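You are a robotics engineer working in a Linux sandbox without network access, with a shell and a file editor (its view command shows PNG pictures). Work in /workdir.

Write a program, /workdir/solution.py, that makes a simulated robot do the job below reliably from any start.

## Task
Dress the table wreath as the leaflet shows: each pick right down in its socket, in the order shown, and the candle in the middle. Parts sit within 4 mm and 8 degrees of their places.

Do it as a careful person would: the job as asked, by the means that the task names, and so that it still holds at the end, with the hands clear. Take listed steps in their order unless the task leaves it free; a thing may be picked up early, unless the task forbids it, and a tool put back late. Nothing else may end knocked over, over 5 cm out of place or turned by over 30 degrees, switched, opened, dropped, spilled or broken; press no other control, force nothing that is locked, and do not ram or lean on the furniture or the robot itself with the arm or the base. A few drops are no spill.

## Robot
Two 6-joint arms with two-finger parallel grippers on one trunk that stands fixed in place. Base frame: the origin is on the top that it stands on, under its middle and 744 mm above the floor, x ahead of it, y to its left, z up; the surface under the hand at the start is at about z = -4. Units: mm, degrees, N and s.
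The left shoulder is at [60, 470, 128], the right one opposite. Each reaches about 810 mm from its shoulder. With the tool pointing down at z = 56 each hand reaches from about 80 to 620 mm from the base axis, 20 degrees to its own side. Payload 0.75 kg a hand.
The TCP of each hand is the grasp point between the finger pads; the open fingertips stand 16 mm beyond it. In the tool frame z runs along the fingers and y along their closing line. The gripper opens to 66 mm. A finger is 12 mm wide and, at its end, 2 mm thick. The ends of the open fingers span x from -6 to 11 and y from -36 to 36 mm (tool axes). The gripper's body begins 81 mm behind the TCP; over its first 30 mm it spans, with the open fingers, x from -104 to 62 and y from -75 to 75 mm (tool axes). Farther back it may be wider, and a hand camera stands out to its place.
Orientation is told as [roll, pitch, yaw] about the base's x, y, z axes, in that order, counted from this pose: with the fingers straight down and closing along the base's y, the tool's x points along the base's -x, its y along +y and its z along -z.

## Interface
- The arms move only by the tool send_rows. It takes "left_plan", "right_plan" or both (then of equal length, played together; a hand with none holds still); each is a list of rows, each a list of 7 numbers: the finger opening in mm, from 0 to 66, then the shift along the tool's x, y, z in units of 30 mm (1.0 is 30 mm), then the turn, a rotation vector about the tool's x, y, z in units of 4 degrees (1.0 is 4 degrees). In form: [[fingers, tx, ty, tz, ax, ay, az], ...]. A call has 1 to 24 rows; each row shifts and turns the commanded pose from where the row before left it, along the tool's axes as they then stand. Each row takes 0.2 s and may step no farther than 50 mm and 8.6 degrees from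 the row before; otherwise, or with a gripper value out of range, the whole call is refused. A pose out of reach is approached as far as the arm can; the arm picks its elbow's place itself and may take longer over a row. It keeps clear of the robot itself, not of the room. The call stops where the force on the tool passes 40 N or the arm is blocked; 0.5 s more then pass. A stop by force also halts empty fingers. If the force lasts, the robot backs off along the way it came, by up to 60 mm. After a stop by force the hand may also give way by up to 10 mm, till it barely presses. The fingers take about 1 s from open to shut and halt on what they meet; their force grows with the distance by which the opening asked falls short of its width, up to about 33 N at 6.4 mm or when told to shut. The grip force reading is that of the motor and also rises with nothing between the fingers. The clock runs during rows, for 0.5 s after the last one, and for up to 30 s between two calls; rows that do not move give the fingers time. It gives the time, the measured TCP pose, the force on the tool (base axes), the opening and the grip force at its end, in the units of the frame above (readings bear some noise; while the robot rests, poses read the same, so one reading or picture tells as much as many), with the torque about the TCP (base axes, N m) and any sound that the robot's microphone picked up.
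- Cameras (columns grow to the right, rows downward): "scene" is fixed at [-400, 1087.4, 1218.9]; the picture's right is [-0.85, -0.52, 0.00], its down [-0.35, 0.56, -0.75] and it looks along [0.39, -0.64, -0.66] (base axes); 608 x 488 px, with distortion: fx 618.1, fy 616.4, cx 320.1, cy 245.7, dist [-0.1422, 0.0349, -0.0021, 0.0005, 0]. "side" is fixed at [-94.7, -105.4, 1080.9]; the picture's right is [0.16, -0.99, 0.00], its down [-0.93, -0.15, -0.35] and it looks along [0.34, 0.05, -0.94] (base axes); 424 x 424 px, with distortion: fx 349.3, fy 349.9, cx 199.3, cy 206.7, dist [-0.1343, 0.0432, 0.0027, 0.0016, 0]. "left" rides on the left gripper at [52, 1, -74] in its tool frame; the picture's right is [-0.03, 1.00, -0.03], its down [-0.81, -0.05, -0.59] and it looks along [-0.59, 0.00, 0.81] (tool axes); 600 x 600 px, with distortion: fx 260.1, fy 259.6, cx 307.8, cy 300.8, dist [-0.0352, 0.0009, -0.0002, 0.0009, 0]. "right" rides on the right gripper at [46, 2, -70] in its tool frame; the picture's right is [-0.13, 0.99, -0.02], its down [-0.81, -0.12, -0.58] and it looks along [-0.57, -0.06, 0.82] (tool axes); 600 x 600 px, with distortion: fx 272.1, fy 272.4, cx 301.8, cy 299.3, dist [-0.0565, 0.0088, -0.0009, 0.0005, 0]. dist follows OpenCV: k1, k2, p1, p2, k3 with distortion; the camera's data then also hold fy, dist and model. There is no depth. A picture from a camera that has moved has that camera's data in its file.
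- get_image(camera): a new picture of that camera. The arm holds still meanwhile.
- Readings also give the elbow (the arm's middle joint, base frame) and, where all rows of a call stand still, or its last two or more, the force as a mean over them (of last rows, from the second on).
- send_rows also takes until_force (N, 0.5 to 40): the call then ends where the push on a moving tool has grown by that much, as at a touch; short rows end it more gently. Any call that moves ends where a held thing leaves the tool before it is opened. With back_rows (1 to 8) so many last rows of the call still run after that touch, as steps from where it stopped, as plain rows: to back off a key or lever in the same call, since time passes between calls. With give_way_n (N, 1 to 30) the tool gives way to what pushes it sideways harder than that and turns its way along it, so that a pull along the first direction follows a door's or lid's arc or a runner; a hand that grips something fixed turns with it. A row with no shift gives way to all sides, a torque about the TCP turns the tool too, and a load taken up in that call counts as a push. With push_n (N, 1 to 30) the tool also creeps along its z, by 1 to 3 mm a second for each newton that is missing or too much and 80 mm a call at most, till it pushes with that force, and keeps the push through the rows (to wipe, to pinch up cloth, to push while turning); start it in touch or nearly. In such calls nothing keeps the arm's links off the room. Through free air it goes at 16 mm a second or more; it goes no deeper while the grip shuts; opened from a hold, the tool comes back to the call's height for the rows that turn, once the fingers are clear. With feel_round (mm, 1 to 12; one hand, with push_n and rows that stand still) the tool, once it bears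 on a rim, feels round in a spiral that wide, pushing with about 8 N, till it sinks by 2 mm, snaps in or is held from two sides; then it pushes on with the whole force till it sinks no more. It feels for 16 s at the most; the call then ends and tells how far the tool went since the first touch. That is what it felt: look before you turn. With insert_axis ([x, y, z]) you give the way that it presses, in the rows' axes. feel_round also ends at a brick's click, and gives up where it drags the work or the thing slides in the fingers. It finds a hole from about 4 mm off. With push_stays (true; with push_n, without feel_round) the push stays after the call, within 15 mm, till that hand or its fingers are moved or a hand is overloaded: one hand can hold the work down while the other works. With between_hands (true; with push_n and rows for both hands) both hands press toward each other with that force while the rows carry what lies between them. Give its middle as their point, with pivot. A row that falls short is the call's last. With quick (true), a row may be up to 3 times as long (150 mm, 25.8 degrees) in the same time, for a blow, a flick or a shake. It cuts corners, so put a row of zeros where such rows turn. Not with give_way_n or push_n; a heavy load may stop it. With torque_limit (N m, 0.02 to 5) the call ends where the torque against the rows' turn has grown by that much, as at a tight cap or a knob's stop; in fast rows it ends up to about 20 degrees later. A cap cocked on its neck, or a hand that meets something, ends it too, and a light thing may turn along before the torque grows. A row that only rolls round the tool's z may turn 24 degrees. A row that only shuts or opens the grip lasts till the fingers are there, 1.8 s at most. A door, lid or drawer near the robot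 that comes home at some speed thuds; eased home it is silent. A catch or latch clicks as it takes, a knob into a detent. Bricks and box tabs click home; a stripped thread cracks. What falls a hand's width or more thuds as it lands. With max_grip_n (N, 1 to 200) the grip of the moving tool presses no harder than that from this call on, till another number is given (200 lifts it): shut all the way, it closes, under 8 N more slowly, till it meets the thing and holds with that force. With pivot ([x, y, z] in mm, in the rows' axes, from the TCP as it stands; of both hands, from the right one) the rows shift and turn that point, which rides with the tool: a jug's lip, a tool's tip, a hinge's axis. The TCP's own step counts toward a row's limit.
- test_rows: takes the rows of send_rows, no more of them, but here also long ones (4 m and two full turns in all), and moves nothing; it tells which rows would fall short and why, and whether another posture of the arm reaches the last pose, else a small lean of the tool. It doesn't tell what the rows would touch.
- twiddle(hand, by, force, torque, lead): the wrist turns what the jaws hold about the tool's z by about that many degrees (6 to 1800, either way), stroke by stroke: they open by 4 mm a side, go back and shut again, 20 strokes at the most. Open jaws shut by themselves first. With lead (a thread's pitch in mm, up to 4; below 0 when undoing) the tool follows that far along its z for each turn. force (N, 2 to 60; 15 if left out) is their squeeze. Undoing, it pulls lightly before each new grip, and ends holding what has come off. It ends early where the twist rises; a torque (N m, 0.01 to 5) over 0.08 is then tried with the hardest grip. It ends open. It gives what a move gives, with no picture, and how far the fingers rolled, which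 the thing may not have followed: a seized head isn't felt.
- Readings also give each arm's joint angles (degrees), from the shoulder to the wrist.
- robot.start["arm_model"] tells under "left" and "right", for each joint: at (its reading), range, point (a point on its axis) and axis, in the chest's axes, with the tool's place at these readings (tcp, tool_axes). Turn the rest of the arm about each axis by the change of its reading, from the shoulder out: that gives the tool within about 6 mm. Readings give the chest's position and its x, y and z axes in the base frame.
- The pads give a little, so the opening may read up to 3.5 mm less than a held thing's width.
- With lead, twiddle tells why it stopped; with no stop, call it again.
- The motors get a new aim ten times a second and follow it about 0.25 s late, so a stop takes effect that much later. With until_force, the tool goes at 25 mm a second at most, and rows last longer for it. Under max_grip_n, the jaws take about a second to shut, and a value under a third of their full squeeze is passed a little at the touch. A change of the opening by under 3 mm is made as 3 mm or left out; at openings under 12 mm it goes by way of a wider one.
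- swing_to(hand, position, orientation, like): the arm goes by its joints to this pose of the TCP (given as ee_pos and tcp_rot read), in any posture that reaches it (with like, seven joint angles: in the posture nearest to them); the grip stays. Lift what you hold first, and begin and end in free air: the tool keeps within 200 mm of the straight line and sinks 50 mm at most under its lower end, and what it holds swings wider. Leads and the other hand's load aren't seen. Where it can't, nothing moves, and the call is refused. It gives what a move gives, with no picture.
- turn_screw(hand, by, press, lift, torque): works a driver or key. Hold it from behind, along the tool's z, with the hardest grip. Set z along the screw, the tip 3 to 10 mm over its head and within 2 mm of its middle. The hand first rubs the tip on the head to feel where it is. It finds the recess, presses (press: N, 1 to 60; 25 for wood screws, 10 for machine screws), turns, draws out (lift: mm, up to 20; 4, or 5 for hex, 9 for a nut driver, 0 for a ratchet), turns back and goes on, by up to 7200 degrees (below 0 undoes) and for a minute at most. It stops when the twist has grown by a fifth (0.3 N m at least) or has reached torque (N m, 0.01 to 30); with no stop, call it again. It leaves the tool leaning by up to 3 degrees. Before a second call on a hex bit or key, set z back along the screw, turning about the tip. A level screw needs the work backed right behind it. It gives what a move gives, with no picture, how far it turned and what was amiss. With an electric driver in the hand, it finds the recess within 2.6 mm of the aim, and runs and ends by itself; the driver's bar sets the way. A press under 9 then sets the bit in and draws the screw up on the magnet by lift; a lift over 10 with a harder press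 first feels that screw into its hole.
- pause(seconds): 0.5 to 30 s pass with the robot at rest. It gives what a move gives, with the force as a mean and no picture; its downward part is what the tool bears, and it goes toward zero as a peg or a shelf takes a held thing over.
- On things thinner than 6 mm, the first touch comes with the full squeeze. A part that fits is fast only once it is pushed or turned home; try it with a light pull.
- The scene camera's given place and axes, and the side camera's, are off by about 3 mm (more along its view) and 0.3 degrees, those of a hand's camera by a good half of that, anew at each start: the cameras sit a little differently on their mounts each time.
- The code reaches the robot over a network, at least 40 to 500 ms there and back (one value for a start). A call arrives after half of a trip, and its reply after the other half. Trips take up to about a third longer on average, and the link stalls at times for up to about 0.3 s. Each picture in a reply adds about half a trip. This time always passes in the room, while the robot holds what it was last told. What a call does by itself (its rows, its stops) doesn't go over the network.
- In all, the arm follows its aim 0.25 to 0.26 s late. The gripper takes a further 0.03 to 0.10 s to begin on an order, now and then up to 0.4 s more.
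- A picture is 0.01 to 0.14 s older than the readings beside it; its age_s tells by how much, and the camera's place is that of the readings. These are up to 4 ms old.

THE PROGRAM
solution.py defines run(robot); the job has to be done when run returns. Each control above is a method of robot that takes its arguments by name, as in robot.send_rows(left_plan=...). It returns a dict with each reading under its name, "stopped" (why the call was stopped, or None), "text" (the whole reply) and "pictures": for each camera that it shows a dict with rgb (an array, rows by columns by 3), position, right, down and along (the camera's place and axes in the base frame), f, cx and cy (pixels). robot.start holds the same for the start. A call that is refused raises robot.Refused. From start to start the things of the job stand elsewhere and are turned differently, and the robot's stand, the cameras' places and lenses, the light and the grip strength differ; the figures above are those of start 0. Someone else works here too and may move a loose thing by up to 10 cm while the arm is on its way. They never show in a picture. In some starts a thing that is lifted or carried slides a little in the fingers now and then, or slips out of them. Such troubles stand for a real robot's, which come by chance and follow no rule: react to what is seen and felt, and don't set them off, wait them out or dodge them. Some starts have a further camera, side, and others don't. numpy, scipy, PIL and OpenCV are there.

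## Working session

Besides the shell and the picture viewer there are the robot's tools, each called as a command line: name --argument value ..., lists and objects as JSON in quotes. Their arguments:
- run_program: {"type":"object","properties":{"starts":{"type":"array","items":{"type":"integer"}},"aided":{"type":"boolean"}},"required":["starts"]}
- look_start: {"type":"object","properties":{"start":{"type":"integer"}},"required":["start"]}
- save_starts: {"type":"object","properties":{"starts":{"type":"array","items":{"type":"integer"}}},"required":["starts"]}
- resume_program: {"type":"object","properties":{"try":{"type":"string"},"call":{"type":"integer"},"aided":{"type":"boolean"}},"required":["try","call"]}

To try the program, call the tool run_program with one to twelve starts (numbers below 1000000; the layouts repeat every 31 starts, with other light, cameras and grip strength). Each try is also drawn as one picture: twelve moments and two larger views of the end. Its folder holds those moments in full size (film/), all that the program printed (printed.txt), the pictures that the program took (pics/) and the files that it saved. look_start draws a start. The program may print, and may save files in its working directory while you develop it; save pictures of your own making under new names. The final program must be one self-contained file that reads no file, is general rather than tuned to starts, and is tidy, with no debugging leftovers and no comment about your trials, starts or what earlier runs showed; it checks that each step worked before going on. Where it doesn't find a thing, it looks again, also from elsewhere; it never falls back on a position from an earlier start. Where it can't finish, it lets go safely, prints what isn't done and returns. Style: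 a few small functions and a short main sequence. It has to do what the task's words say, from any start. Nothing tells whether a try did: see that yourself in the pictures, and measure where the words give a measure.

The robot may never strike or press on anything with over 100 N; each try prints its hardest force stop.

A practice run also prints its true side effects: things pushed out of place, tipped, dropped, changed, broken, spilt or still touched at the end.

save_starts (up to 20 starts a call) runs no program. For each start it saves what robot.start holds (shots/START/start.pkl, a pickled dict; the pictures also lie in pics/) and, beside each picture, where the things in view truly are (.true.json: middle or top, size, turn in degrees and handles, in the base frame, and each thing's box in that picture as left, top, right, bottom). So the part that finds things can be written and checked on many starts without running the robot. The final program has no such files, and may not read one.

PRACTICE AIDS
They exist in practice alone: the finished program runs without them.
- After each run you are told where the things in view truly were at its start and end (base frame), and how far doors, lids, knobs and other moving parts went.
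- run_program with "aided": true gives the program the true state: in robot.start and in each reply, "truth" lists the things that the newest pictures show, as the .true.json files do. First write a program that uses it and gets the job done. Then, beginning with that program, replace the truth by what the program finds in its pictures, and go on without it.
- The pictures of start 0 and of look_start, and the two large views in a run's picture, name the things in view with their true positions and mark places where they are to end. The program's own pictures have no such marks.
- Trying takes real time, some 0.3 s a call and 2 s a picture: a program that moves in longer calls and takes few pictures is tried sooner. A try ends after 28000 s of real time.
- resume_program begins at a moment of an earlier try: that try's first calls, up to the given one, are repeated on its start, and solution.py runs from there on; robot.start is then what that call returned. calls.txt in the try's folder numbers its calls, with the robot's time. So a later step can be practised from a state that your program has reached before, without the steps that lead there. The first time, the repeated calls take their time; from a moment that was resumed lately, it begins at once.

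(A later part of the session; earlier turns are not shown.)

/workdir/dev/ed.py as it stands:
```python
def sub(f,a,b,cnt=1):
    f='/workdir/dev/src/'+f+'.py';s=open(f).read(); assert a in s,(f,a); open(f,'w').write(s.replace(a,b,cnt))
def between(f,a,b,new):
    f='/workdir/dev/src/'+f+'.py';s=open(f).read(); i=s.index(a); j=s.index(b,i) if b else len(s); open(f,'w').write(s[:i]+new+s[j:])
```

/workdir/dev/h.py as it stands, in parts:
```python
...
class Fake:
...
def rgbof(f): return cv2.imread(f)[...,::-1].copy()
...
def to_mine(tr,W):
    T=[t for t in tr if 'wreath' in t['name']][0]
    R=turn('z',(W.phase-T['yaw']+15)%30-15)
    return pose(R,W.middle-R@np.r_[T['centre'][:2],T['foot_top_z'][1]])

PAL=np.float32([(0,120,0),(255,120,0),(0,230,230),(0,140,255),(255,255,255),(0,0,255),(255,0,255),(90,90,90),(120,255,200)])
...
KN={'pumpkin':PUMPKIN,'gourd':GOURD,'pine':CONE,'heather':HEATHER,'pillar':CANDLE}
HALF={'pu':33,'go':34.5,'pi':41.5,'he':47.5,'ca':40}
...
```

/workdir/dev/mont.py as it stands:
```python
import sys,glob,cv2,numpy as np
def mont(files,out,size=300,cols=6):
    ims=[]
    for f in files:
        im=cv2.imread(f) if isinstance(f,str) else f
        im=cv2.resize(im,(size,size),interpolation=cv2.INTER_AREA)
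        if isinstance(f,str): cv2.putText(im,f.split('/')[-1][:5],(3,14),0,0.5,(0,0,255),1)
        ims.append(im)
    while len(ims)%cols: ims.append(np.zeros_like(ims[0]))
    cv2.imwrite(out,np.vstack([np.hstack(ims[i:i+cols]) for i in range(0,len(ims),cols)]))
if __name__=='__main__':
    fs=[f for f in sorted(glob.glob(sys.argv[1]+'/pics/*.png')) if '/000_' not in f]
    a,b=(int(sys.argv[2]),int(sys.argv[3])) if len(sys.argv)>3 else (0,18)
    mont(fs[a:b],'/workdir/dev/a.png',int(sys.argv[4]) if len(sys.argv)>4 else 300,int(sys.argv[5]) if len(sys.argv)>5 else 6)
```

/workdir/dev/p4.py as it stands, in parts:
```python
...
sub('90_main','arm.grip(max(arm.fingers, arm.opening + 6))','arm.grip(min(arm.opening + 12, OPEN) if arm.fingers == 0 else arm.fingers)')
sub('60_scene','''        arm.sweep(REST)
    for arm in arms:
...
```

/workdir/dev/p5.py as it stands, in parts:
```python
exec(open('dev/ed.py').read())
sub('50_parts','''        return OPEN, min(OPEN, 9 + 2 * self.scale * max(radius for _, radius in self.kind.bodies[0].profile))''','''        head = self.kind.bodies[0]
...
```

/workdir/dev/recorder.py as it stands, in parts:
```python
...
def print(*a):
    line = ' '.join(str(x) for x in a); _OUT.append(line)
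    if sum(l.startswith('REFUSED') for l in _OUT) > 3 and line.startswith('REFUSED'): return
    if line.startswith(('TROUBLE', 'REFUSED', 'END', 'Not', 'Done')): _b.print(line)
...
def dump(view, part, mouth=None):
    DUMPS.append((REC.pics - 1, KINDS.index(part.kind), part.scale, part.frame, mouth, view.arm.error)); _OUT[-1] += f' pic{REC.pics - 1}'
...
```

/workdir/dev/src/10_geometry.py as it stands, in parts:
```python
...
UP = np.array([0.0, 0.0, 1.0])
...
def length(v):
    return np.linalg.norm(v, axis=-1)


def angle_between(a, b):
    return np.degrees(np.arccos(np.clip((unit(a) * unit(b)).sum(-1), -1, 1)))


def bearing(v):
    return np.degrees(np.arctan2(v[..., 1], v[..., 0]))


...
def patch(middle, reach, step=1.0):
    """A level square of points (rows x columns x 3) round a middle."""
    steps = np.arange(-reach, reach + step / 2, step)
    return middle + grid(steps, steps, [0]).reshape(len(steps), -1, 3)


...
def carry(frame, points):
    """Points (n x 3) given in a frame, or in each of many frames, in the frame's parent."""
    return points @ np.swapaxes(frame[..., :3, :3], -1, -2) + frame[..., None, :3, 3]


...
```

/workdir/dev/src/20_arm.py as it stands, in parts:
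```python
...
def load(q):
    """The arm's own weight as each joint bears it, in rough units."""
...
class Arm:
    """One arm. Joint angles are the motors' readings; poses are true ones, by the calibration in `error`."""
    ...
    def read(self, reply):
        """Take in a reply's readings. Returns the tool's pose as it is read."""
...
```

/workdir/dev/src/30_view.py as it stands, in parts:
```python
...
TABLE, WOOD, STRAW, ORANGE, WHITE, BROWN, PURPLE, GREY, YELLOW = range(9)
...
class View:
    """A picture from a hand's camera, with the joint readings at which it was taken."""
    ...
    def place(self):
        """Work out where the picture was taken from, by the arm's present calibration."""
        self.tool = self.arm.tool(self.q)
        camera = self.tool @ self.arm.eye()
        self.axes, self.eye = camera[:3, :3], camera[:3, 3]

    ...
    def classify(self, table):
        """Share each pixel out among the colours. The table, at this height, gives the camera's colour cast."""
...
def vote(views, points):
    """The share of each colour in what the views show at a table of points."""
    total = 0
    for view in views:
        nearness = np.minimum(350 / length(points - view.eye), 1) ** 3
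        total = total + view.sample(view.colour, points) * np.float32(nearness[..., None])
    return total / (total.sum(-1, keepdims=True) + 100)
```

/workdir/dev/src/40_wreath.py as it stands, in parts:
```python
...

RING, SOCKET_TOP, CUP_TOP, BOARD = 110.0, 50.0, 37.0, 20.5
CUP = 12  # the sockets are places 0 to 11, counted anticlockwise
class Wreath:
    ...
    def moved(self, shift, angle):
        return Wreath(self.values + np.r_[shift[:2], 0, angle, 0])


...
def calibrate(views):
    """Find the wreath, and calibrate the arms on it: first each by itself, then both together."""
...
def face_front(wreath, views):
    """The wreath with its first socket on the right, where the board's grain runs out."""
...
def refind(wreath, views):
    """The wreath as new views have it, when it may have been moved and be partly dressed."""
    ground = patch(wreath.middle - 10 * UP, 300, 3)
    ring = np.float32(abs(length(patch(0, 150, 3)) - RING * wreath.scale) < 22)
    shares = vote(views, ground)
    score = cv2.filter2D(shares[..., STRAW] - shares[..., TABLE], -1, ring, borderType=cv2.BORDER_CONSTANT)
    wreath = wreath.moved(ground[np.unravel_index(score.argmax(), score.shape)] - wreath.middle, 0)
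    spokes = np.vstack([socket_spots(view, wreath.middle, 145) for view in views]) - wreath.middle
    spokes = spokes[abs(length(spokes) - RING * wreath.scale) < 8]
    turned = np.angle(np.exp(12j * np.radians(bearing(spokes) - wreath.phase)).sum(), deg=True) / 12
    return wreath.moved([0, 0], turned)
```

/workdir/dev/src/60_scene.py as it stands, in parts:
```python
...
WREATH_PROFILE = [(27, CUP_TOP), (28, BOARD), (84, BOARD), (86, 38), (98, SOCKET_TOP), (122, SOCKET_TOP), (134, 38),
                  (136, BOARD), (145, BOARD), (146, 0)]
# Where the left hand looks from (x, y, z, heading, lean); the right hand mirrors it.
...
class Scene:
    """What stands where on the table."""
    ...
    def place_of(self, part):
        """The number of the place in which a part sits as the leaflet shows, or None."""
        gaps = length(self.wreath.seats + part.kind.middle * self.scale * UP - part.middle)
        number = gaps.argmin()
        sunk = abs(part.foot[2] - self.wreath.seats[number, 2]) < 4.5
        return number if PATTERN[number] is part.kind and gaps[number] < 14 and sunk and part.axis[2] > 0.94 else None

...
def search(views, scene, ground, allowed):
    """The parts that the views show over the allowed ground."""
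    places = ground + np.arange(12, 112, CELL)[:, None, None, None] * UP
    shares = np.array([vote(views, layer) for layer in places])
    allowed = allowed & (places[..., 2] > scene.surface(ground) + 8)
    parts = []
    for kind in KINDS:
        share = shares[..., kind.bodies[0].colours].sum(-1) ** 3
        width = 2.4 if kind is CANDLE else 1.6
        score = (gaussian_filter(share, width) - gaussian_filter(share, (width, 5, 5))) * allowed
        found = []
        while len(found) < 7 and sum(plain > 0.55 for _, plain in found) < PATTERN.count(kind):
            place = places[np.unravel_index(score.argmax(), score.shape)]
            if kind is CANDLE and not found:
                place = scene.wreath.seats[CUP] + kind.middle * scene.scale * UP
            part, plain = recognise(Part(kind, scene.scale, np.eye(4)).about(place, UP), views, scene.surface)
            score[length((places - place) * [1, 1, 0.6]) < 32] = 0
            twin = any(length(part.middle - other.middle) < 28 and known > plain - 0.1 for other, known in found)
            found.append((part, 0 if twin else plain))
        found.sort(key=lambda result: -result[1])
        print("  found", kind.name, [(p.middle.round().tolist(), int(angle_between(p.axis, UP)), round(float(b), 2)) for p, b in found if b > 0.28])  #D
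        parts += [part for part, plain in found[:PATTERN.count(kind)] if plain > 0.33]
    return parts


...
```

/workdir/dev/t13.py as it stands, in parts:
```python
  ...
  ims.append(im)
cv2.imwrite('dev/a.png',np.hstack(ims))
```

run_program --starts '[32,3,36,38,51,12]' --aided true

```text
start 32: the program ran to its end; ended at 1172 s after 911 calls; force stops 0; side effects: none; picture: runs/018_start32/film.png
truly, at the start (base frame, mm): straw wreath middle [351.0, -18.0, 15.0], turned -75.0 degrees; pumpkin pick middle [324.0, -414.0, 23.0], turned 175.0 degrees; pine cone pick middle [67.0, -265.0, 6.0], turned 97.0 degrees; gourd pick middle [422.0, 343.0, 28.0], turned -157.0 degrees; heather pick middle [425.0, -236.0, 41.0], turned 12.0 degrees; pumpkin pick middle [351.0, -313.0, 26.0], turned -139.0 degrees; pine cone pick middle [423.0, -315.0, 35.0], turned -94.0 degrees; gourd pick middle [212.0, 301.0, 24.0], turned -175.0 degrees; heather pick middle [454.0, 178.0, 37.0], turned -172.0 degrees; pumpkin pick middle [410.0, 266.0, 26.0], turned -122.0 degrees; pine cone pick middle [493.0, 331.0, 35.0], turned -106.0 degrees; gourd pick middle [303.0, 267.0, 24.0], turned -79.0 degrees; heather pick middle [355.0, -233.0, 40.0], turned -12.0 degrees; pillar candle middle [123.0, -119.0, 29.0], turned -65.0 degrees; pick holder middle [352.0, -274.0, 4.0], turned -92.0 degrees; pick holder middle [416.0, 304.0, 4.0], turned -99.0 degrees
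truly, at the end (base frame, mm): straw wreath middle [351.0, -18.0, 15.0], turned -75.0 degrees; pumpkin pick middle [249.0, 11.0, 42.0], turned -164.0 degrees; pine cone pick middle [249.0, -44.0, 50.0], turned -131.0 degrees; gourd pick middle [454.0, -47.0, 43.0], turned 109.0 degrees; heather pick middle [277.0, 59.0, 56.0], turned 40.0 degrees; pumpkin pick middle [378.0, -120.0, 42.0], turned -123.0 degrees; pine cone pick middle [425.0, -94.0, 50.0], turned -150.0 degrees; gourd pick middle [276.0, -92.0, 43.0], turned -59.0 degrees; heather pick middle [454.0, 10.0, 56.0], turned 64.0 degrees; pumpkin pick middle [427.0, 57.0, 42.0], turned -173.0 degrees; pine cone pick middle [380.0, 85.0, 50.0], turned -147.0 degrees; gourd pick middle [325.0, 84.0, 43.0], turned 83.0 degrees; heather pick middle [324.0, -121.0, 56.0], turned -134.0 degrees; pillar candle middle [351.0, -17.0, 49.0], turned -40.0 degrees; pick holder middle [352.0, -274.0, 4.0], turned -92.0 degrees; pick holder middle [416.0, 305.0, 4.0], turned -99.0 degrees
Done: the wreath is dressed.

start 3: the program ran to its end; ended at 2633 s after 1512 calls; force stops 0; side effects: none; picture: runs/018_start3/film.png
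truly, at the start (base frame, mm): straw wreath middle [321.0, -18.0, 24.0], turned -105.0 degrees; pumpkin pick middle [264.0, -425.0, 32.0], turned 79.0 degrees; pine cone pick middle [112.0, -273.0, 15.0], turned 45.0 degrees; gourd pick middle [387.0, 284.0, 37.0], turned 42.0 degrees; heather pick middle [387.0, -229.0, 50.0], turned 48.0 degrees; pumpkin pick middle [313.0, -309.0, 35.0], turned 66.0 degrees; pine cone pick middle [366.0, 209.0, 44.0], turned 64.0 degrees; gourd pick middle [279.0, 415.0, 33.0], turned -109.0 degrees; heather pick middle [386.0, 158.0, 24.0], turned -168.0 degrees; pumpkin pick middle [386.0, -309.0, 35.0], turned 58.0 degrees; pine cone pick middle [582.0, 258.0, 15.0], turned -91.0 degrees; gourd pick middle [295.0, 228.0, 37.0], turned -18.0 degrees; heather pick middle [316.0, -228.0, 50.0], turned -19.0 degrees; pillar candle middle [157.0, -171.0, 39.0], turned 109.0 degrees; pick holder middle [313.0, -269.0, 13.0], turned -90.0 degrees; pick holder middle [377.0, 246.0, 13.0], turned -106.0 degrees
truly, at the end (base frame, mm): straw wreath middle [321.0, -18.0, 24.0], turned -105.0 degrees; pumpkin pick middle [424.0, 9.0, 51.0], turned -92.0 degrees; pine cone pick middle [349.0, -121.0, 60.0], turned 86.0 degrees; gourd pick middle [397.0, -94.0, 53.0], turned 84.0 degrees; heather pick middle [292.0, 84.0, 65.0], turned -11.0 degrees; pumpkin pick middle [293.0, -122.0, 51.0], turned -83.0 degrees; pine cone pick middle [397.0, 59.0, 60.0], turned 148.0 degrees; gourd pick middle [217.0, -45.0, 53.0], turned 41.0 degrees; heather pick middle [343.0, 159.0, 11.0], turned 41.0 degrees; pumpkin pick middle [245.0, 59.0, 51.0], turned -32.0 degrees; pine cone pick middle [218.0, 9.0, 60.0], turned -58.0 degrees; gourd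 pick middle [349.0, 85.0, 53.0], turned -55.0 degrees; heather pick middle [425.0, -47.0, 65.0], turned 109.0 degrees; pillar candle middle [321.0, -19.0, 58.0], turned 55.0 degrees; pick holder middle [313.0, -270.0, 13.0], turned -90.0 degrees; pick holder middle [377.0, 246.0, 13.0], turned -106.0 degrees
TROUBLE 672 there is no way to take a heather to its place
TROUBLE 751 there is no way to take a heather to its place
TROUBLE 825 there is no way to take a heather to its place
TROUBLE 915 stopped in row 9 (left hand): the held thing left the tool; the commanded pose is now the measured one
TROUBLE 916 the heather has left the hand
TROUBLE 995 there is no way to take a heather to its place
TROUBLE 1069 there is no way to take a heather to its place
TROUBLE 1143 there is no way to take a heather to its place
TROUBLE 1217 there is no way to take a heather to its place
TROUBLE 1291 there is no way to take a heather to its place
TROUBLE 1365 there is no way to take a heather to its place
TROUBLE 1439 there is no way to take a heather to its place
TROUBLE 1513 there is no way to take a heather to its place
Not done: 1 x heather

start 36: the program ran to its end; ended at 1506 s after 1114 calls; force stops 0; side effects: none; picture: runs/018_start36/film.png
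truly, at the start (base frame, mm): straw wreath middle [342.0, 2.0, 16.0], turned -111.0 degrees; pumpkin pick middle [162.0, 316.0, 24.0], turned -165.0 degrees; pine cone pick middle [226.0, -439.0, 6.0], turned -171.0 degrees; gourd pick middle [453.0, 249.0, 30.0], turned 155.0 degrees; heather pick middle [437.0, -235.0, 44.0], turned 26.0 degrees; pumpkin pick middle [354.0, -315.0, 29.0], turned 115.0 degrees; pine cone pick middle [376.0, 257.0, 37.0], turned 25.0 degrees; gourd pick middle [122.0, -83.0, 26.0], turned -100.0 degrees; heather pick middle [529.0, 238.0, 44.0], turned -176.0 degrees; pumpkin pick middle [540.0, 323.0, 29.0], turned -152.0 degrees; pine cone pick middle [431.0, -320.0, 37.0], turned 171.0 degrees; gourd pick middle [462.0, 331.0, 30.0], turned 174.0 degrees; heather pick middle [360.0, -229.0, 44.0], turned -2.0 degrees; pillar candle middle [139.0, -320.0, 32.0], turned 120.0 degrees; pick holder middle [356.0, -273.0, 4.0], turned -94.0 degrees; leaflet middle [655.0, -33.0, 132.0], turned -99.0 degrees
truly, at the end (base frame, mm): straw wreath middle [342.0, 2.0, 16.0], turned -111.0 degrees; pumpkin pick middle [455.0, 19.0, 45.0], turned -95.0 degrees; pine cone pick middle [359.0, -111.0, 54.0], turned 45.0 degrees; gourd pick middle [384.0, 108.0, 47.0], turned 126.0 degrees; heather pick middle [447.0, -38.0, 60.0], turned 7.0 degrees; pumpkin pick middle [300.0, -105.0, 45.0], turned 43.0 degrees; pine cone pick middle [430.0, 73.0, 54.0], turned -20.0 degrees; gourd pick middle [412.0, -87.0, 47.0], turned 91.0 degrees; heather pick middle [324.0, 113.0, 60.0], turned -174.0 degrees; pumpkin pick middle [271.0, 91.0, 45.0], turned -179.0 degrees; pine cone pick middle [237.0, 44.0, 54.0], turned 120.0 degrees; gourd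 pick middle [229.0, -15.0, 47.0], turned 138.0 degrees; heather pick middle [251.0, -69.0, 60.0], turned 22.0 degrees; pillar candle middle [342.0, 2.0, 52.0], turned -63.0 degrees; pick holder middle [356.0, -273.0, 4.0], turned -94.0 degrees; pick holder middle [457.0, 290.0, 4.0], turned -96.0 degrees
TROUBLE 527 the pine cone did not stay where it was put
Done: the wreath is dressed.

start 38: the program ran to its end; ended at 1440 s after 1093 calls; force stops 0; side effects: none; picture: runs/018_start38/film.png
truly, at the start (base frame, mm): straw wreath middle [285.0, -6.0, 20.0], turned 78.0 degrees; pumpkin pick middle [106.0, 174.0, 27.0], turned -4.0 degrees; pine cone pick middle [267.0, -295.0, 40.0], turned -29.0 degrees; gourd pick middle [451.0, 331.0, 33.0], turned 93.0 degrees; heather pick middle [421.0, -239.0, 46.0], turned 22.0 degrees; pumpkin pick middle [412.0, -317.0, 31.0], turned -67.0 degrees; pine cone pick middle [389.0, 293.0, 40.0], turned 116.0 degrees; gourd pick middle [115.0, 319.0, 29.0], turned -27.0 degrees; heather pick middle [490.0, 263.0, 46.0], turned -139.0 degrees; pumpkin pick middle [429.0, 226.0, 31.0], turned -3.0 degrees; pine cone pick middle [339.0, -306.0, 40.0], turned 127.0 degrees; gourd pick middle [205.0, -417.0, 29.0], turned -165.0 degrees; heather pick middle [349.0, -226.0, 46.0], turned -18.0 degrees; pillar candle middle [97.0, -236.0, 34.0], turned -164.0 degrees; pick holder middle [345.0, -267.0, 9.0], turned -98.0 degrees; pick holder middle [409.0, 260.0, 9.0], turned -59.0 degrees
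truly, at the end (base frame, mm): straw wreath middle [285.0, -6.0, 20.0], turned 78.0 degrees; pumpkin pick middle [206.0, 66.0, 47.0], turned 25.0 degrees; pine cone pick middle [317.0, -108.0, 55.0], turned 25.0 degrees; gourd pick middle [183.0, -39.0, 49.0], turned 62.0 degrees; heather pick middle [391.0, -29.0, 61.0], turned 151.0 degrees; pumpkin pick middle [262.0, -110.0, 47.0], turned 159.0 degrees; pine cone pick middle [357.0, 73.0, 55.0], turned 56.0 degrees; gourd pick middle [308.0, 98.0, 49.0], turned -85.0 degrees; heather pick middle [212.0, -83.0, 61.0], turned 73.0 degrees; pumpkin pick middle [387.0, 26.0, 47.0], turned -143.0 degrees; pine cone pick middle [180.0, 17.0, 55.0], turned 180.0 degrees; gourd pick middle [365.0, -78.0, 49.0], turned 28.0 degrees; heather pick middle [253.0, 98.0, 61.0], turned 152.0 degrees; pillar candle middle [285.0, -7.0, 54.0], turned 124.0 degrees; pick holder middle [344.0, -268.0, 9.0], turned -98.0 degrees; pick holder middle [408.0, 261.0, 9.0], turned -59.0 degrees
TROUBLE 468 the gourd is not seen in the hand
TROUBLE 824 the heather is not seen in the hand
TROUBLE 825 the heather sits badly in the hand
TROUBLE 826 the heather sits badly in the hand
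TROUBLE 827 the heather sits badly in the hand
TROUBLE 828 the heather sits badly in the hand
Done: the wreath is dressed.

start 51: the program ran to its end; ended at 3034 s after 1891 calls; force stops 0; side effects: none; picture: runs/018_start51/film.png
truly, at the start (base frame, mm): straw wreath middle [339.0, -23.0, 21.0], turned -91.0 degrees; pumpkin pick middle [601.0, -261.0, 29.0], turned -66.0 degrees; pine cone pick middle [275.0, -339.0, 43.0], turned -151.0 degrees; gourd pick middle [333.0, 191.0, 36.0], turned 41.0 degrees; heather pick middle [417.0, -222.0, 49.0], turned 36.0 degrees; pumpkin pick middle [354.0, -324.0, 34.0], turned -108.0 degrees; pine cone pick middle [324.0, 277.0, 43.0], turned -13.0 degrees; gourd pick middle [259.0, -254.0, 36.0], turned -113.0 degrees; heather pick middle [412.0, 198.0, 49.0], turned -164.0 degrees; pumpkin pick middle [96.0, 170.0, 29.0], turned -72.0 degrees; pine cone pick middle [404.0, 286.0, 43.0], turned -85.0 degrees; gourd pick middle [320.0, -445.0, 31.0], turned 82.0 degrees; heather pick middle [340.0, -237.0, 49.0], turned 1.0 degrees; pillar candle middle [79.0, 336.0, 37.0], turned 115.0 degrees; pick holder middle [329.0, 234.0, 9.0], turned -84.0 degrees; pick holder middle [346.0, -282.0, 9.0], turned -79.0 degrees
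truly, at the end (base frame, mm): straw wreath middle [339.0, -22.0, 21.0], turned -91.0 degrees; pumpkin pick middle [337.0, -141.0, 51.0], turned -160.0 degrees; pine cone pick middle [275.0, -339.0, 43.0], turned -151.0 degrees; gourd pick middle [333.0, 191.0, 36.0], turned 41.0 degrees; heather pick middle [417.0, -223.0, 49.0], turned 36.0 degrees; pumpkin pick middle [238.0, 38.0, 51.0], turned 175.0 degrees; pine cone pick middle [324.0, 277.0, 43.0], turned -13.0 degrees; gourd pick middle [440.0, -83.0, 53.0], turned 26.0 degrees; heather pick middle [412.0, 198.0, 49.0], turned -164.0 degrees; pumpkin pick middle [443.0, 35.0, 51.0], turned -69.0 degrees; pine cone pick middle [404.0, 286.0, 43.0], turned -85.0 degrees; gourd pick middle [320.0, -445.0, 31.0], turned 82.0 degrees; heather pick middle [340.0, -237.0, 49.0], turned 0.0 degrees; pillar candle middle [320.0, -26.0, 55.0], turned -94.0 degrees; pick holder middle [346.0, -282.0, 9.0], turned -79.0 degrees; pick holder middle [329.0, 234.0, 9.0], turned -84.0 degrees
TROUBLE 378 no loose gourd is seen
TROUBLE 482 the wreath is not where it was
TROUBLE 614 no loose candle is seen
TROUBLE 717 the wreath is not where it was
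TROUBLE 834 the wreath is not where it was
TROUBLE 1049 no loose candle is seen
TROUBLE 1170 no loose candle is seen
TROUBLE 1274 the wreath is not where it was
TROUBLE 1443 no loose candle is seen
TROUBLE 1546 the wreath is not where it was
TROUBLE 1655 the arm fell short
TROUBLE 1656 the arm fell short
TROUBLE 1657 the arm fell short
TROUBLE 1658 the arm fell short
TROUBLE 1659 the arm fell short
TROUBLE 1888 no loose candle is seen
Not done: 1 x candle, 2 x gourd, 3 x pine cone, 3 x heather

start 12: the program ran to its end; ended at 3606 s after 2262 calls; force stops 0; side effects: none; picture: runs/018_start12/film.png
truly, at the start (base frame, mm): straw wreath middle [393.0, -50.0, 26.0], turned -93.0 degrees; pumpkin pick middle [199.0, 154.0, 35.0], turned -158.0 degrees; pine cone pick middle [185.0, -235.0, 17.0], turned 7.0 degrees; gourd pick middle [468.0, -378.0, 41.0], turned 166.0 degrees; heather pick middle [473.0, -289.0, 55.0], turned 5.0 degrees; pumpkin pick middle [387.0, -373.0, 39.0], turned 73.0 degrees; pine cone pick middle [377.0, 277.0, 48.0], turned 92.0 degrees; gourd pick middle [250.0, -320.0, 37.0], turned -96.0 degrees; heather pick middle [548.0, 179.0, 12.0], turned -36.0 degrees; pumpkin pick middle [397.0, 192.0, 39.0], turned 45.0 degrees; pine cone pick middle [456.0, 295.0, 48.0], turned 110.0 degrees; gourd pick middle [284.0, 182.0, 35.0], turned -91.0 degrees; heather pick middle [395.0, -285.0, 55.0], turned -14.0 degrees; pillar candle middle [367.0, -442.0, 42.0], turned -161.0 degrees; pick holder middle [390.0, -330.0, 14.0], turned -93.0 degrees; pick holder middle [387.0, 235.0, 14.0], turned -77.0 degrees
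truly, at the end (base frame, mm): straw wreath middle [393.0, -50.0, 26.0], turned -93.0 degrees; pumpkin pick middle [294.0, 16.0, 56.0], turned 111.0 degrees; pine cone pick middle [446.0, -156.0, 66.0], turned -167.0 degrees; gourd pick middle [492.0, -116.0, 58.0], turned 172.0 degrees; heather pick middle [326.0, -149.0, 72.0], turned 12.0 degrees; pumpkin pick middle [143.0, 94.0, 17.0], turned 62.0 degrees; pine cone pick middle [457.0, 49.0, 66.0], turned -93.0 degrees; gourd pick middle [287.0, -102.0, 58.0], turned -109.0 degrees; heather pick middle [513.0, -56.0, 72.0], turned 102.0 degrees; pumpkin pick middle [500.0, 3.0, 56.0], turned -37.0 degrees; pine cone pick middle [275.0, -42.0, 66.0], turned 101.0 degrees; gourd pick middle [400.0, 69.0, 58.0], turned -117.0 degrees; heather pick middle [340.0, 57.0, 72.0], turned -16.0 degrees; pillar candle middle [394.0, -50.0, 64.0], turned -149.0 degrees; pick holder middle [390.0, -330.0, 14.0], turned -94.0 degrees; pick holder middle [387.0, 235.0, 14.0], turned -77.0 degrees
TROUBLE 227 the candle is not where it was
TROUBLE 743 the wreath is not where it was
TROUBLE 905 the wreath is not where it was
TROUBLE 1076 the wreath is not where it was
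TROUBLE 1193 the wreath is not where it was
TROUBLE 1194 the pine cone sits badly in the hand
TROUBLE 1195 the pine cone sits badly in the hand
TROUBLE 1196 the pine cone sits badly in the hand
TROUBLE 1197 the pine cone sits badly in the hand
TROUBLE 1297 the wreath is not where it was
TROUBLE 1531 the wreath is not where it was
TROUBLE 1821 the wreath is not where it was
TROUBLE 1950 the pumpkin sits badly in the hand
TROUBLE 2067 the wreath is not where it was
TROUBLE 2247 the wreath is not where it was
Not done: 2 x pumpkin, 1 x gourd, 1 x pine cone, 1 x heather
```

```bash
cd /workdir; for s in 32 3 36 38 51 12; do echo $s retries $(grep -c RETRY runs/018_start$s/out.txt) moves $(grep -c MOVE runs/018_start$s/out.txt) $(tail -n1 runs/018_start$s/out.txt); done; grep -v "step \|^Trouble\|costs" runs/018_start51/out.txt | cut -c1-210 | sed -n '1,6p;38,80p'
```

```text
32 retries 3 moves 15 wall 1160 cpu 126
3 retries 4 moves 14 wall 2335 cpu 316
36 retries 7 moves 16 wall 1497 cpu 164
38 retries 6 moves 17 wall 1424 cpu 163
51 retries 11 moves 19 wall 2879 cpu 390
12 retries 3 moves 34 wall 3309 cpu 438
grain -92.7264
  found pumpkin [([359.0, -323.0, 46.0], 0, 0.88), ([98.0, 169.0, 41.0], 1, 0.88), ([607.0, -259.0, 41.0], 0, 0.83)]
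  found candle [([81.0, 334.0, 55.0], 0, 0.58)]
  found gourd [([264.0, -255.0, 46.0], 0, 0.66)]
  found pine cone [([281.0, -339.0, 57.0], 1, 0.75), ([405.0, 286.0, 58.0], 18, 0.63), ([326.0, 277.0, 58.0], 3, 0.6)]
  found heather [([348.0, -236.0, 79.0], 5, 0.64), ([423.0, -221.0, 80.0], 3, 0.62), ([412.0, 197.0, 81.0], 3, 0.62)]
      held [ 0.1 -0.1  1.9] [24.4 -0.2 43.6] moved [-0.2 -0.4  0.2] 0.62 truth [0.4 1.7 1.2] tilt 1 mine 1 pic45
    left [-0.5 -0.1 -0.2] [-0.  -0.1  1. ] 0.71 truth [ 0.3 -1.2 -0.6] tilt 0 mine 3
MOVE pumpkin right -> 8 lean 33 cost 2 call 225
    close [-0.1  0.1 -0.1] [-0.  0.  1.] 0.76 truth [-0.3  0.6  0. ] tilt 0 mine 3
    at [ 0.1 -0.4 -0.2] 0.65
    gripped 42.04532445998295
      held [-0.9 -0.2  1.7] [22.3 -0.4 44. ] moved [-3.9 -0.4  3.6] 0.8 truth [ 0.1 -0.   1.9] tilt 24 mine 22 pic50
      follow [1 8 9] [0.9 0.2 0. ] 0.4 [2.1 0.3 0.2]
      held [-0.4 -0.1  1.3] [24.9 -0.4 42.4] moved [ 2.6 -0.  -1.7] 0.57 truth [0.1 0.1 0.9] tilt 1 mine 3 pic51
      RETRY 4.0 view [0.54, 0.27, -0.8] pic52
      held [-0.8 -0.   1.7] [22.4 -0.3 44. ] moved [ 0.1  0.1 -0. ] 0.75 truth [-0.8 -0.4  0.8] tilt 30 mine 30 pic53
      follow [1 8 9] [-0.6 -0.4  0. ] -0.37 [0.4 0.  0. ]
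      held [-0.2 -0.1  1.1] [25.5 -0.5 42. ] moved [ 3.1 -0.2 -2. ] 0.54 truth [0.3 0.6 0.3] tilt 1 mine 4 pic54
      held [-0.8 -0.1  1.8] [22.8 -0.1 43.9] moved [ 0.4  0.2 -0.1] 0.69 truth [-1.4 -0.7  1. ] tilt 2 mine 1 pic55
    left [-0.8 -0.9 -0.1] [0.1 0.  1. ] 0.72 truth [ 2.5  1.4 -0.7] tilt 0 mine 5
MOVE candle left -> 12 lean 27 cost 27 call 287
    close [ -0.2   0.2 -18.7] [-0.  0.  1.] 0.85 truth [ 1.5  1.1 -0.2] tilt 0 mine 0
    at [-0.7  0.   0.2] 0.78
    gripped 43.2572739455257
      held [11.3 -0.  25.3] [29.7 -0.3 64.1] moved [ 0.5 -0.3 -0.4] 0.89 truth [ 0.8  0.8 -0.2] tilt 16 mine 15 pic60
      follow [ 2  3  9 10] [ 0.1 -0.1  0. ] 0.01 [0.3 0.1 0.1 0.2]
      held [11.5 -0.1 25.2] [29.6 -0.4 64.1] moved [-0.  -0.1  0. ] 0.73 truth [ 0.1  0.1 -0.9] tilt 2 mine 1 pic61
      held [11.6 -0.1 25.1] [30.3 -0.3 63.7] moved [ 0.6  0.  -0.4] 0.71 truth [ 0.2  0.3 -1. ] tilt 2 mine 1 pic62
    left [ 0.6  0.2 -0.6] [-0.  0.  1.] 0.68 truth [0.1 0.6 0.3] tilt 0 mine 0
MOVE gourd right -> 2 lean 33 cost 2 call 333
    close [0.1 0.5 0. ] [-0. -0.  1.] 0.58 truth [-0.2  0.4  0.5] tilt 0 mine 1
    at [-0.   0.2 -0.3] 0.41
    gripped 37.01107275080539
      held [-0.4 -0.1  0.5] [25.4 -0.8 42.5] moved [-1.7  0.1  2.2] 0.66 truth [1.  0.7 1. ] tilt 40 mine 38 pic67
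      follow [2 3] [-0.  -0.6  0. ] 0.48 [0.2 1.1]
      held [-0.6  0.1  0.1] [25.6 -0.6 41.9] moved [ 0.2  0.2 -0.6] 0.32 truth [-0.1 -0.8  0.4] tilt 3 mine 1 pic68
      held [-0.3 -0.2  0.5] [24.8 -0.6 43. ] moved [-0.7  0.2  0.5] 0.4 truth [ 0.6 -0.1  1.1] tilt 1 mine 1 pic69
    left [-0.6 -0.2 -0.5] [ 0. -0.  1.] 0.61 truth [0.1 1.2 0.1] tilt 0 mine 1
TROUBLE 378 no loose gourd is seen
  found pumpkin [([342.0, -141.0, 63.0], 1, 0.82), ([242.0, 38.0, 63.0], 1, 0.81), ([446.0, 35.0, 62.0], 3, 0.8)]
  found candle [([404.0, -99.0, 51.0], 42, 0.3)]
  found gourd [([335.0, 192.0, 47.0], 0, 0.66), ([444.0, -82.0, 63.0], 0, 0.6), ([327.0, -445.0, 43.0], 0, 0.58), ([565.0, -172.0, 27.0], 125, 0.29)]
  found pine cone [([281.0, -340.0, 58.0], 6, 0.77), ([405.0, 286.0, 59.0], 17, 0.66), ([326.0, 277.0, 58.0], 7, 0.64)]
  found heather [([413.0, 198.0, 80.0], 3, 0.67), ([349.0, -236.0, 79.0], 6, 0.64), ([423.0, -221.0, 80.0], 2, 0.63)]
MOVE pumpkin left -> 4 lean 33 cost 2 call 457
    close [0.  0.3 0.2] [ 0. -0.  1.] 0.75 truth [ 0.6 -1.1 -0.1] tilt 0 mine 3
    at [ 0.1 -0.2  0.3] 0.67
    gripped 42.04532445998295
```

View /workdir/runs/018_start51/film.png

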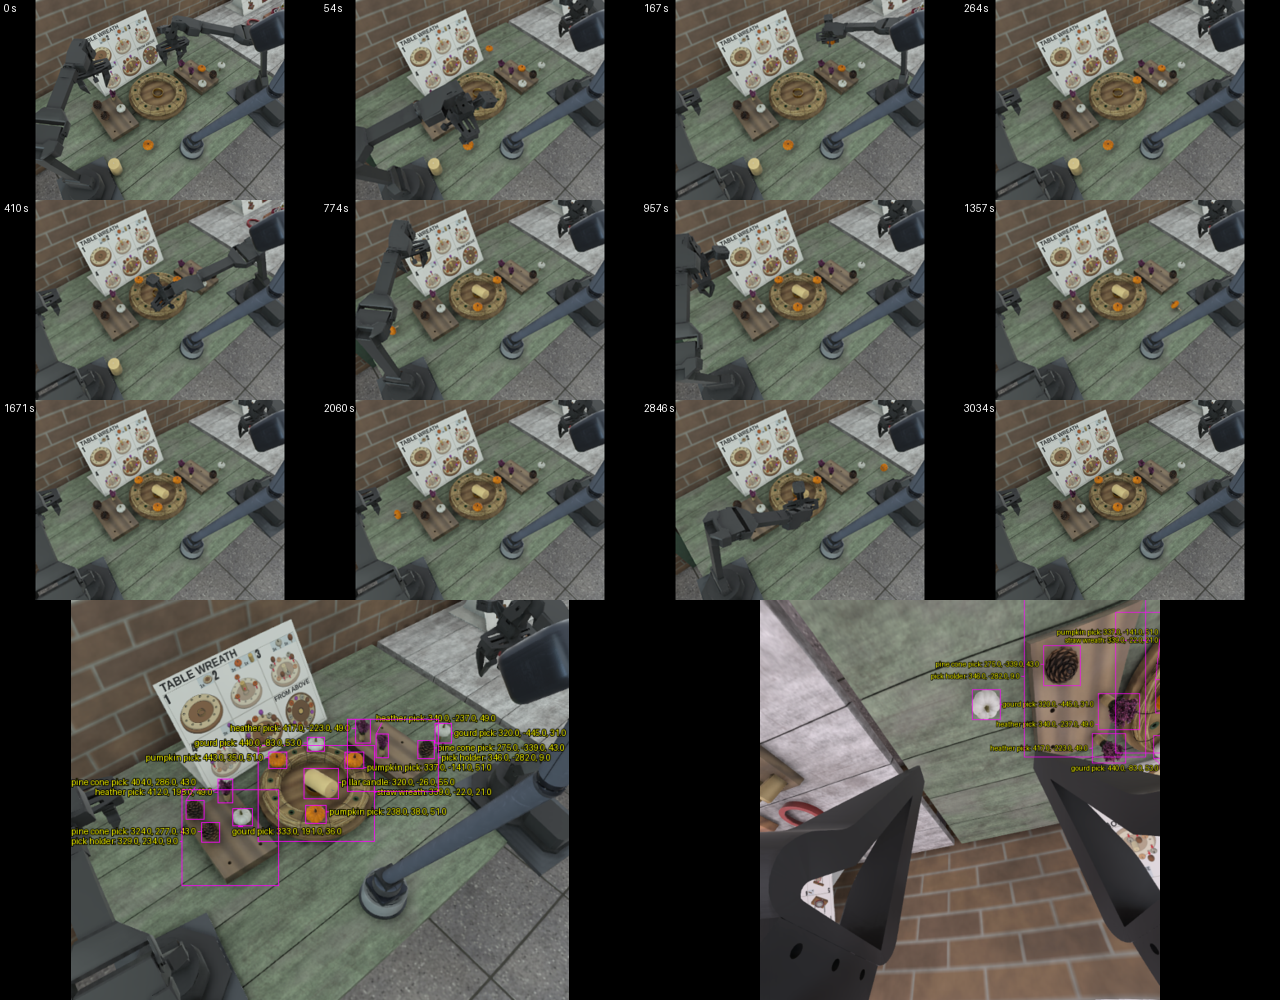

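```bash
cd /workdir; cat > dev/tr.py <<'E'
"""dev/tr.py RUN name a b : truth of a thing at pictures between calls"""
import pickle,sys
L=pickle.load(open(f'/workdir/runs/{sys.argv[1]}/log.pkl','rb'));last=None;n=-1
for k,(name,kw,o) in enumerate(L):
    if name=='get_image':
        n+=1
        if int(sys.argv[3])<=k<=int(sys.argv[4]):
            t=[(t['centre'],t['tilt']) for t in o['truth'] if sys.argv[2] in t['name']]
            if t and t!=last: print(k,'pic',n,t);last=t
E
python3 dev/tr.py 018_start51 candle 280 480; python3 - <<'E'
exec(open('/workdir/dev/h.py').read())
L=pickle.load(open('runs/018_start51/log.pkl','rb'))
for k in range(326,340):
    n,kw,o=L[k];print(k,n,len(kw.get('left_plan',[])),o['left_ee_pos'],o['left_joint angles'],o['left_opening'],[l for l in o['text'].split('\n') if 'sound' in l or 'hear' in l]) if 'left_ee_pos' in o else print(k,n)
print([(k,l) for k,(n,kw,o) in enumerate(L) if not isinstance(o,str) for l in o['text'].split('\n') if 'thud' in l or 'sound' in l][:10])
E
```

```text
283 pic 55 [([79.0, 336.0, 37.0], 0)]
309 pic 60 [([128.0, -87.0, 120.0], 16)]
316 pic 61 [([340.0, -23.0, 94.0], 2)]
329 pic 62 [([340.0, -23.0, 61.0], 2)]
332 pic 63 [([340.0, -22.0, 59.0], 0)]
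474 pic 96 [([320.0, -26.0, 55.0], 73)]
326 swing_to 0 [339.9, -24.1, 90.2] [55.6, 32.6, 0.0, 72.0, 16.6, 57.3, -45.5] 46.4 []
327 swing_to 0 [340.1, -24.6, 88.2] [55.6, 32.8, 0.0, 72.1, 16.7, 57.1, -45.6] 46.4 []
328 swing_to 0 [339.4, -24.2, 85.3] [55.6, 32.9, 0.0, 72.5, 16.8, 56.7, -45.8] 46.4 []
329 get_image
330 send_rows 3 [339.0, -24.2, 83.2] [55.7, 32.9, 0.0, 72.9, 16.8, 56.1, -45.8] 58.6 []
331 send_rows 9 [342.3, -0.8, 131.0] [54.0, 27.2, 0.0, 73.1, 15.9, 62.2, -45.1] 58.6 []
332 get_image
333 send_rows 20 [260.7, 468.0, 290.2] [0.5, -35.0, 0.0, 109.7, 0.1, 95.2, 0.4] 58.6 []
334 swing_to 0 [259.2, 470.6, 288.8] [-0.2, -35.2, 0.0, 110.1, 0.0, 95.3, 0.4] 58.6 []
335 send_rows 0 [259.2, 470.6, 288.8] [-0.2, -35.2, 0.0, 110.1, 0.0, 95.3, 0.4] 58.6 []
336 swing_to 0 [259.2, 470.6, 288.8] [-0.2, -35.2, 0.0, 110.1, 0.0, 95.3, 0.4] 58.6 []
337 send_rows 0 [259.2, 470.6, 288.8] [-0.2, -35.2, 0.0, 110.1, 0.0, 95.3, 0.4] 58.6 []
338 get_image
339 send_rows 0 [259.2, 470.6, 288.8] [-0.2, -35.2, 0.0, 110.1, 0.0, 95.3, 0.4] 58.6 []
[(1664, 'heard: thud, thud')]
```

```bash
cd /workdir; cat >> dev/h.py <<'E'

def surveys(d):
    """arms, wreath (calibrated), and the list of surveys (lists of lazily built views) of a run"""
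    d='/workdir/runs/'+d
    L=pickle.load(open(d+'/log.pkl','rb'));rob=Fake(L[0][2]);arms={n:Arm(rob,n) for n in('left','right')}
    fs=[f for f in sorted(glob.glob(d+'/pics/*.png'),key=lambda f:int(os.path.basename(f).split('_')[0])) if '/000_' not in f]
    P=[];op={}
    for k,(n,kw,o) in enumerate(L):
        if isinstance(o,str): continue
        op={s:o.get(s+'_opening',op.get(s)) for s in arms}
        if n=='get_image': P.append((k,kw['camera'],o,op[kw['camera']]))
    def view(i):
        k,c,o,opening=P[i];arms[c].opening=opening;v=View(arms[c],dict(o['pictures'][c],rgb=rgbof(fs[i])));v.truth=o.get('truth',[]);v.call=k;return v
    S=[i for i in range(len(P)-21) if [p[1] for p in P[i:i+22]]==['left']*11+['right']*11 and P[i+21][0]-P[i][0]<80 and i+21<len(fs)]
    if not os.path.exists(d+'/cal.pkl'):
        vs=[view(i) for i in range(22)];W=calibrate(vs)
        for v in vs: v.place()
        pickle.dump((face_front(W,vs).values,[a.error for a in arms.values()]),open(d+'/cal.pkl','wb'))
    w,es=pickle.load(open(d+'/cal.pkl','rb'))
    for a,e in zip(arms.values(),es): a.error=e
    W=Wreath(w)
    for i in (0,11): view(i).classify(W.table)
    return list(arms.values()),W,S,lambda i:view(i).classify(W.table)
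def truth_of(views):
    tr=[]
    for v in views:
        for t in v.truth:
            if not any(t['name']==u['name'] and np.linalg.norm(np.subtract(t['centre'],u['centre']))<5 for u in tr): tr.append(t)
    return tr
E
cat > dev/t15.py <<'E'
exec(open('/workdir/dev/h.py').read())
ims=[]
for d in sys.argv[1:]:
    arms,W,S,view=surveys(d);print(d,S)
    for s in S[1:3]:
        vs=[view(i) for i in range(s,s+22)]
        print(refind(W,vs).values-W.values)
        ims.append(np.uint8(vote(vs,patch(W.middle-10*UP,300,2))@PAL)[::-1,::-1])
mont(ims,'dev/a.png',300,4)
E
python3 dev/t15.py 018_start51 018_start12 018_start38 018_start3; ls runs/018_start12/pics/*.png | wc -l; du -sh runs; df -h . | tail -1
```

```text
grain -92.7267
018_start51 [0, 71, 99, 128, 156, 184, 226, 255, 283, 318, 346, 371]
[-9.    9.    0.    4.71  0.  ]
[-9.    9.    0.    2.54  0.  ]
grain -97.95163
018_start12 [0, 48, 143, 178, 215, 242, 270, 316, 354, 382, 411, 439]
[-3.   -3.    0.   -0.18  0.  ]
[-12.   3.   0.   0.   0.]
grain -106.90918
018_start38 [0, 87, 152, 192]
[ 0.    3.    0.   -0.08  0.  ]
[-3.   9.   0.  -4.1  0. ]
grain -110.993454
018_start3 [0, 120, 142, 164, 189, 211, 233, 255, 277, 299, 321, 343]
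[-3.    3.    0.    2.11  0.  ]
[-3.    3.    0.    2.14  0.  ]
481
2.2G	runs
/dev/vda        252G  3.8G   78G   5% /
```

View /workdir/dev/a.png

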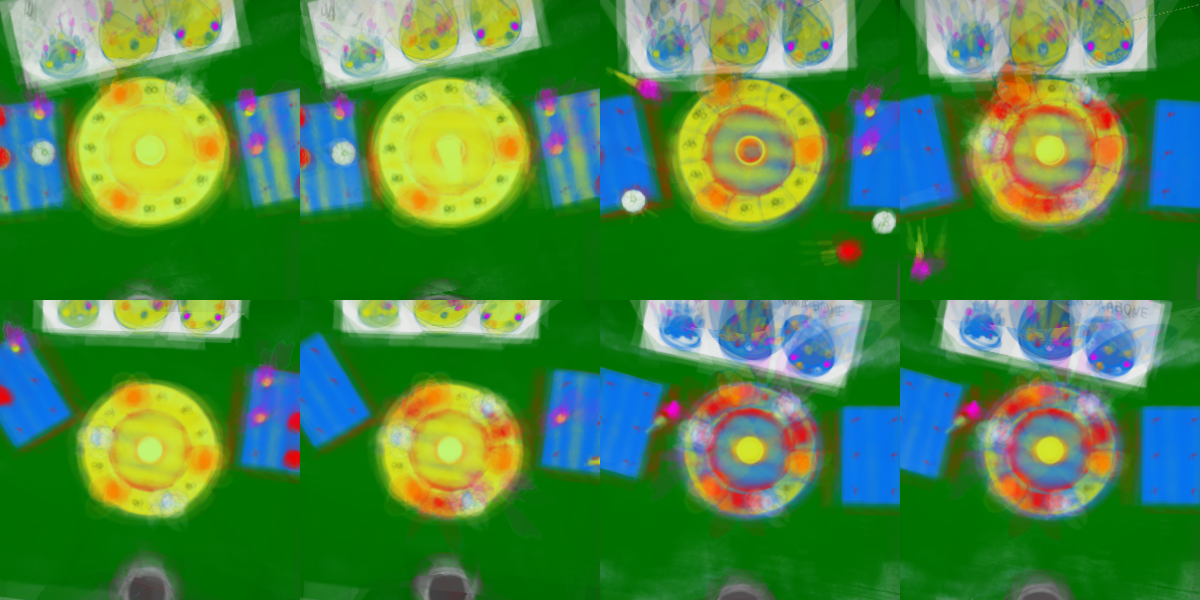

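```bash
cd /workdir; cat > dev/p6.py <<'E'
exec(open('dev/ed.py').read())
between('40_wreath','''    ground = patch(wreath.middle - 10 * UP, 300, 3)''','''    wreath = wreath.moved(ground''','''    ground = patch(wreath.seats[CUP] - 10 * UP, 300, 2)
    outside = length(patch(0, 180, 2)) - BOARD_RADIUS * wreath.scale
    score = cv2.filter2D(np.minimum(vote(views, ground)[..., TABLE], 0.3), -1, np.sign(outside) * (abs(outside) < 12))
''')
sub('40_wreath','''    turned = np.angle(np.exp(12j * np.radians(bearing(spokes) - wreath.phase)).sum(), deg=True) / 12
''','''    turned = np.angle(2 + np.exp(12j * np.radians(bearing(spokes) - wreath.phase)).sum(), deg=True) / 12
''')
sub('40_wreath','RING, SOCKET_TOP, CUP_TOP, BOARD = 110.0, 50.0, 37.0, 20.5','RING, BOARD_RADIUS, SOCKET_TOP, CUP_TOP, BOARD = 110.0, 145.0, 50.0, 37.0, 20.5')
sub('60_scene','(145, BOARD), (146, 0)','(BOARD_RADIUS, BOARD), (BOARD_RADIUS + 1, 0)')
E
python3 dev/p6.py; sed -i 's/S\[1:3\]/S[0:4]/' dev/t15.py;  python3 dev/t15.py 018_start51 018_start12 018_start38 018_start3 018_start32 018_start36
cat > dev/t16.py <<'E'
"""search benchmark: RUN:i,j ..."""
exec(open('/workdir/dev/h.py').read())
import builtins
V='-v' in sys.argv
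if not V: print=lambda *a:None
for a in sys.argv[1:]:
    if a=='-v': continue
    d,_,ix=a.partition(':');arms,W,S,view=surveys(d)
    for s in ([S[int(i)] for i in ix.split(',')] if ix else S):
        vs=[view(i) for i in range(s,s+22)];tr=truth_of(vs);t0=time.time();sc=Scene(W,vs);out=f'{d} {s} t{time.time()-t0:.0f} n{len(sc.parts)} placed {sum(sc.place_of(p) is not None for p in sc.parts)}'
        if tr:
          M=to_mine(tr,W);left=list(sc.parts)
          for t in tr:
            k=KN.get(t['name'].split()[0]);c=carry(M,np.array([t['centre']]))[0]
            if k is None: continue
            m=[p for p in left if p.kind is k and length(p.foot+p.axis*p.scale*HALF[k.name[:2]]-c)<12]
            if m: left.remove(m[0])
            else: out+=f' MISS {k.name} {c.round()} {t["tilt"]}'
          for p in left: out+=f' FALSE {p.kind.name} {p.middle.round()} {angle_between(p.axis,UP):.0f}'
        builtins.print(out,flush=True)
E
sed -i 's/ if b > 0.28\])  #D/ if b > 0.28 or len(found) > 5])  #D/' dev/src/60_scene.py; python3 dev/t16.py -v 018_start51:0,1,2 | grep -v "pumpkin\|heather\|cone"
```

```text
018_start51 [0, 71, 99, 128, 156, 184, 226, 255, 283, 318, 346, 371]
[ 0.  0.  0. -0.  0.]
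[ 0.    0.    0.   -0.02  0.  ]
[0.  0.  0.  0.1 0. ]
[0.   0.   0.   0.08 0.  ]
018_start12 [0, 48, 143, 178, 215, 242, 270, 316, 354, 382, 411, 439]
[0.   0.   0.   0.03 0.  ]
[0.   0.   0.   0.01 0.  ]
[ 0.   0.   0.  -0.1  0. ]
[ 0.    0.    0.   -0.07  0.  ]
018_start38 [0, 87, 152, 192]
[ 0.  0.  0. -0.  0.]
[ 0.    0.    0.   -0.03  0.  ]
[ 0.    0.    0.   -0.02  0.  ]
[0. 0. 0. 0. 0.]
018_start3 [0, 120, 142, 164, 189, 211, 233, 255, 277, 299, 321, 343]
[ 0.  0.  0. -0.  0.]
[ 0.    0.    0.   -0.13  0.  ]
[ 0.    0.    0.   -0.11  0.  ]
[ 0.    0.    0.   -0.06  0.  ]
grain -77.94671
018_start32 [0, 126, 155]
[ 0.    0.    0.   -0.02  0.  ]
[0. 0. 0. 0. 0.]
[0. 0. 0. 0. 0.]
grain -115.95905
018_start36 [0, 95, 167, 196]
[ 0.  0.  0. -0.  0.]
[0.   0.   0.   0.02 0.  ]
[0. 0. 0. 0. 0.]
[0. 0. 0. 0. 0.]
  found candle [([81.0, 334.0, 55.0], 0, 0.58)]
  found gourd [([264.0, -255.0, 46.0], 0, 0.66), ([335.0, 192.0, 47.0], 0, 0.64), ([569.0, -170.0, 22.0], 119, 0.27), ([537.0, -57.0, 37.0], 100, 0.2), ([515.0, 80.0, 35.0], 118, 0.2), ([509.0, -595.0, 95.0], 149, 0.18), ([535.0, -575.0, 111.0], 174, 0.12)]
018_start51 0 t21 n12 placed 0 MISS gourd [ 326. -444.   30.] 0 MISS candle [ 82. 336.  36.] 0 FALSE candle [ 81. 334.  55.] 1
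  found candle [([344.0, -22.0, 57.0], 0, 0.66)]
  found gourd [([335.0, 192.0, 47.0], 1, 0.66), ([444.0, -82.0, 63.0], 0, 0.6), ([327.0, -445.0, 43.0], 0, 0.58), ([565.0, -173.0, 28.0], 124, 0.29), ([540.0, -58.0, 33.0], 106, 0.22), ([512.0, 81.0, 43.0], 120, 0.21)]
018_start51 71 t20 n13 placed 5
  found candle [([405.0, -98.0, 51.0], 40, 0.28), ([229.0, -50.0, 57.0], 33, 0.27), ([348.0, -22.0, 55.0], 93, 0.27), ([294.0, -149.0, 25.0], 11, 0.26), ([313.0, 82.0, 52.0], 65, 0.24), ([375.0, -103.0, 75.0], 41, 0.23), ([304.0, -114.0, 58.0], 45, 0.22)]
  found gourd [([335.0, 192.0, 47.0], 2, 0.7), ([444.0, -82.0, 63.0], 0, 0.62), ([327.0, -445.0, 43.0], 4, 0.55), ([533.0, -51.0, 36.0], 113, 0.21), ([505.0, 81.0, 42.0], 162, 0.2), ([-135.0, 269.0, 35.0], 2, 0.11), ([539.0, -566.0, 111.0], 137, 0.1)]
018_start51 99 t22 n12 placed 3 MISS candle [324. -26.  54.] 73
```

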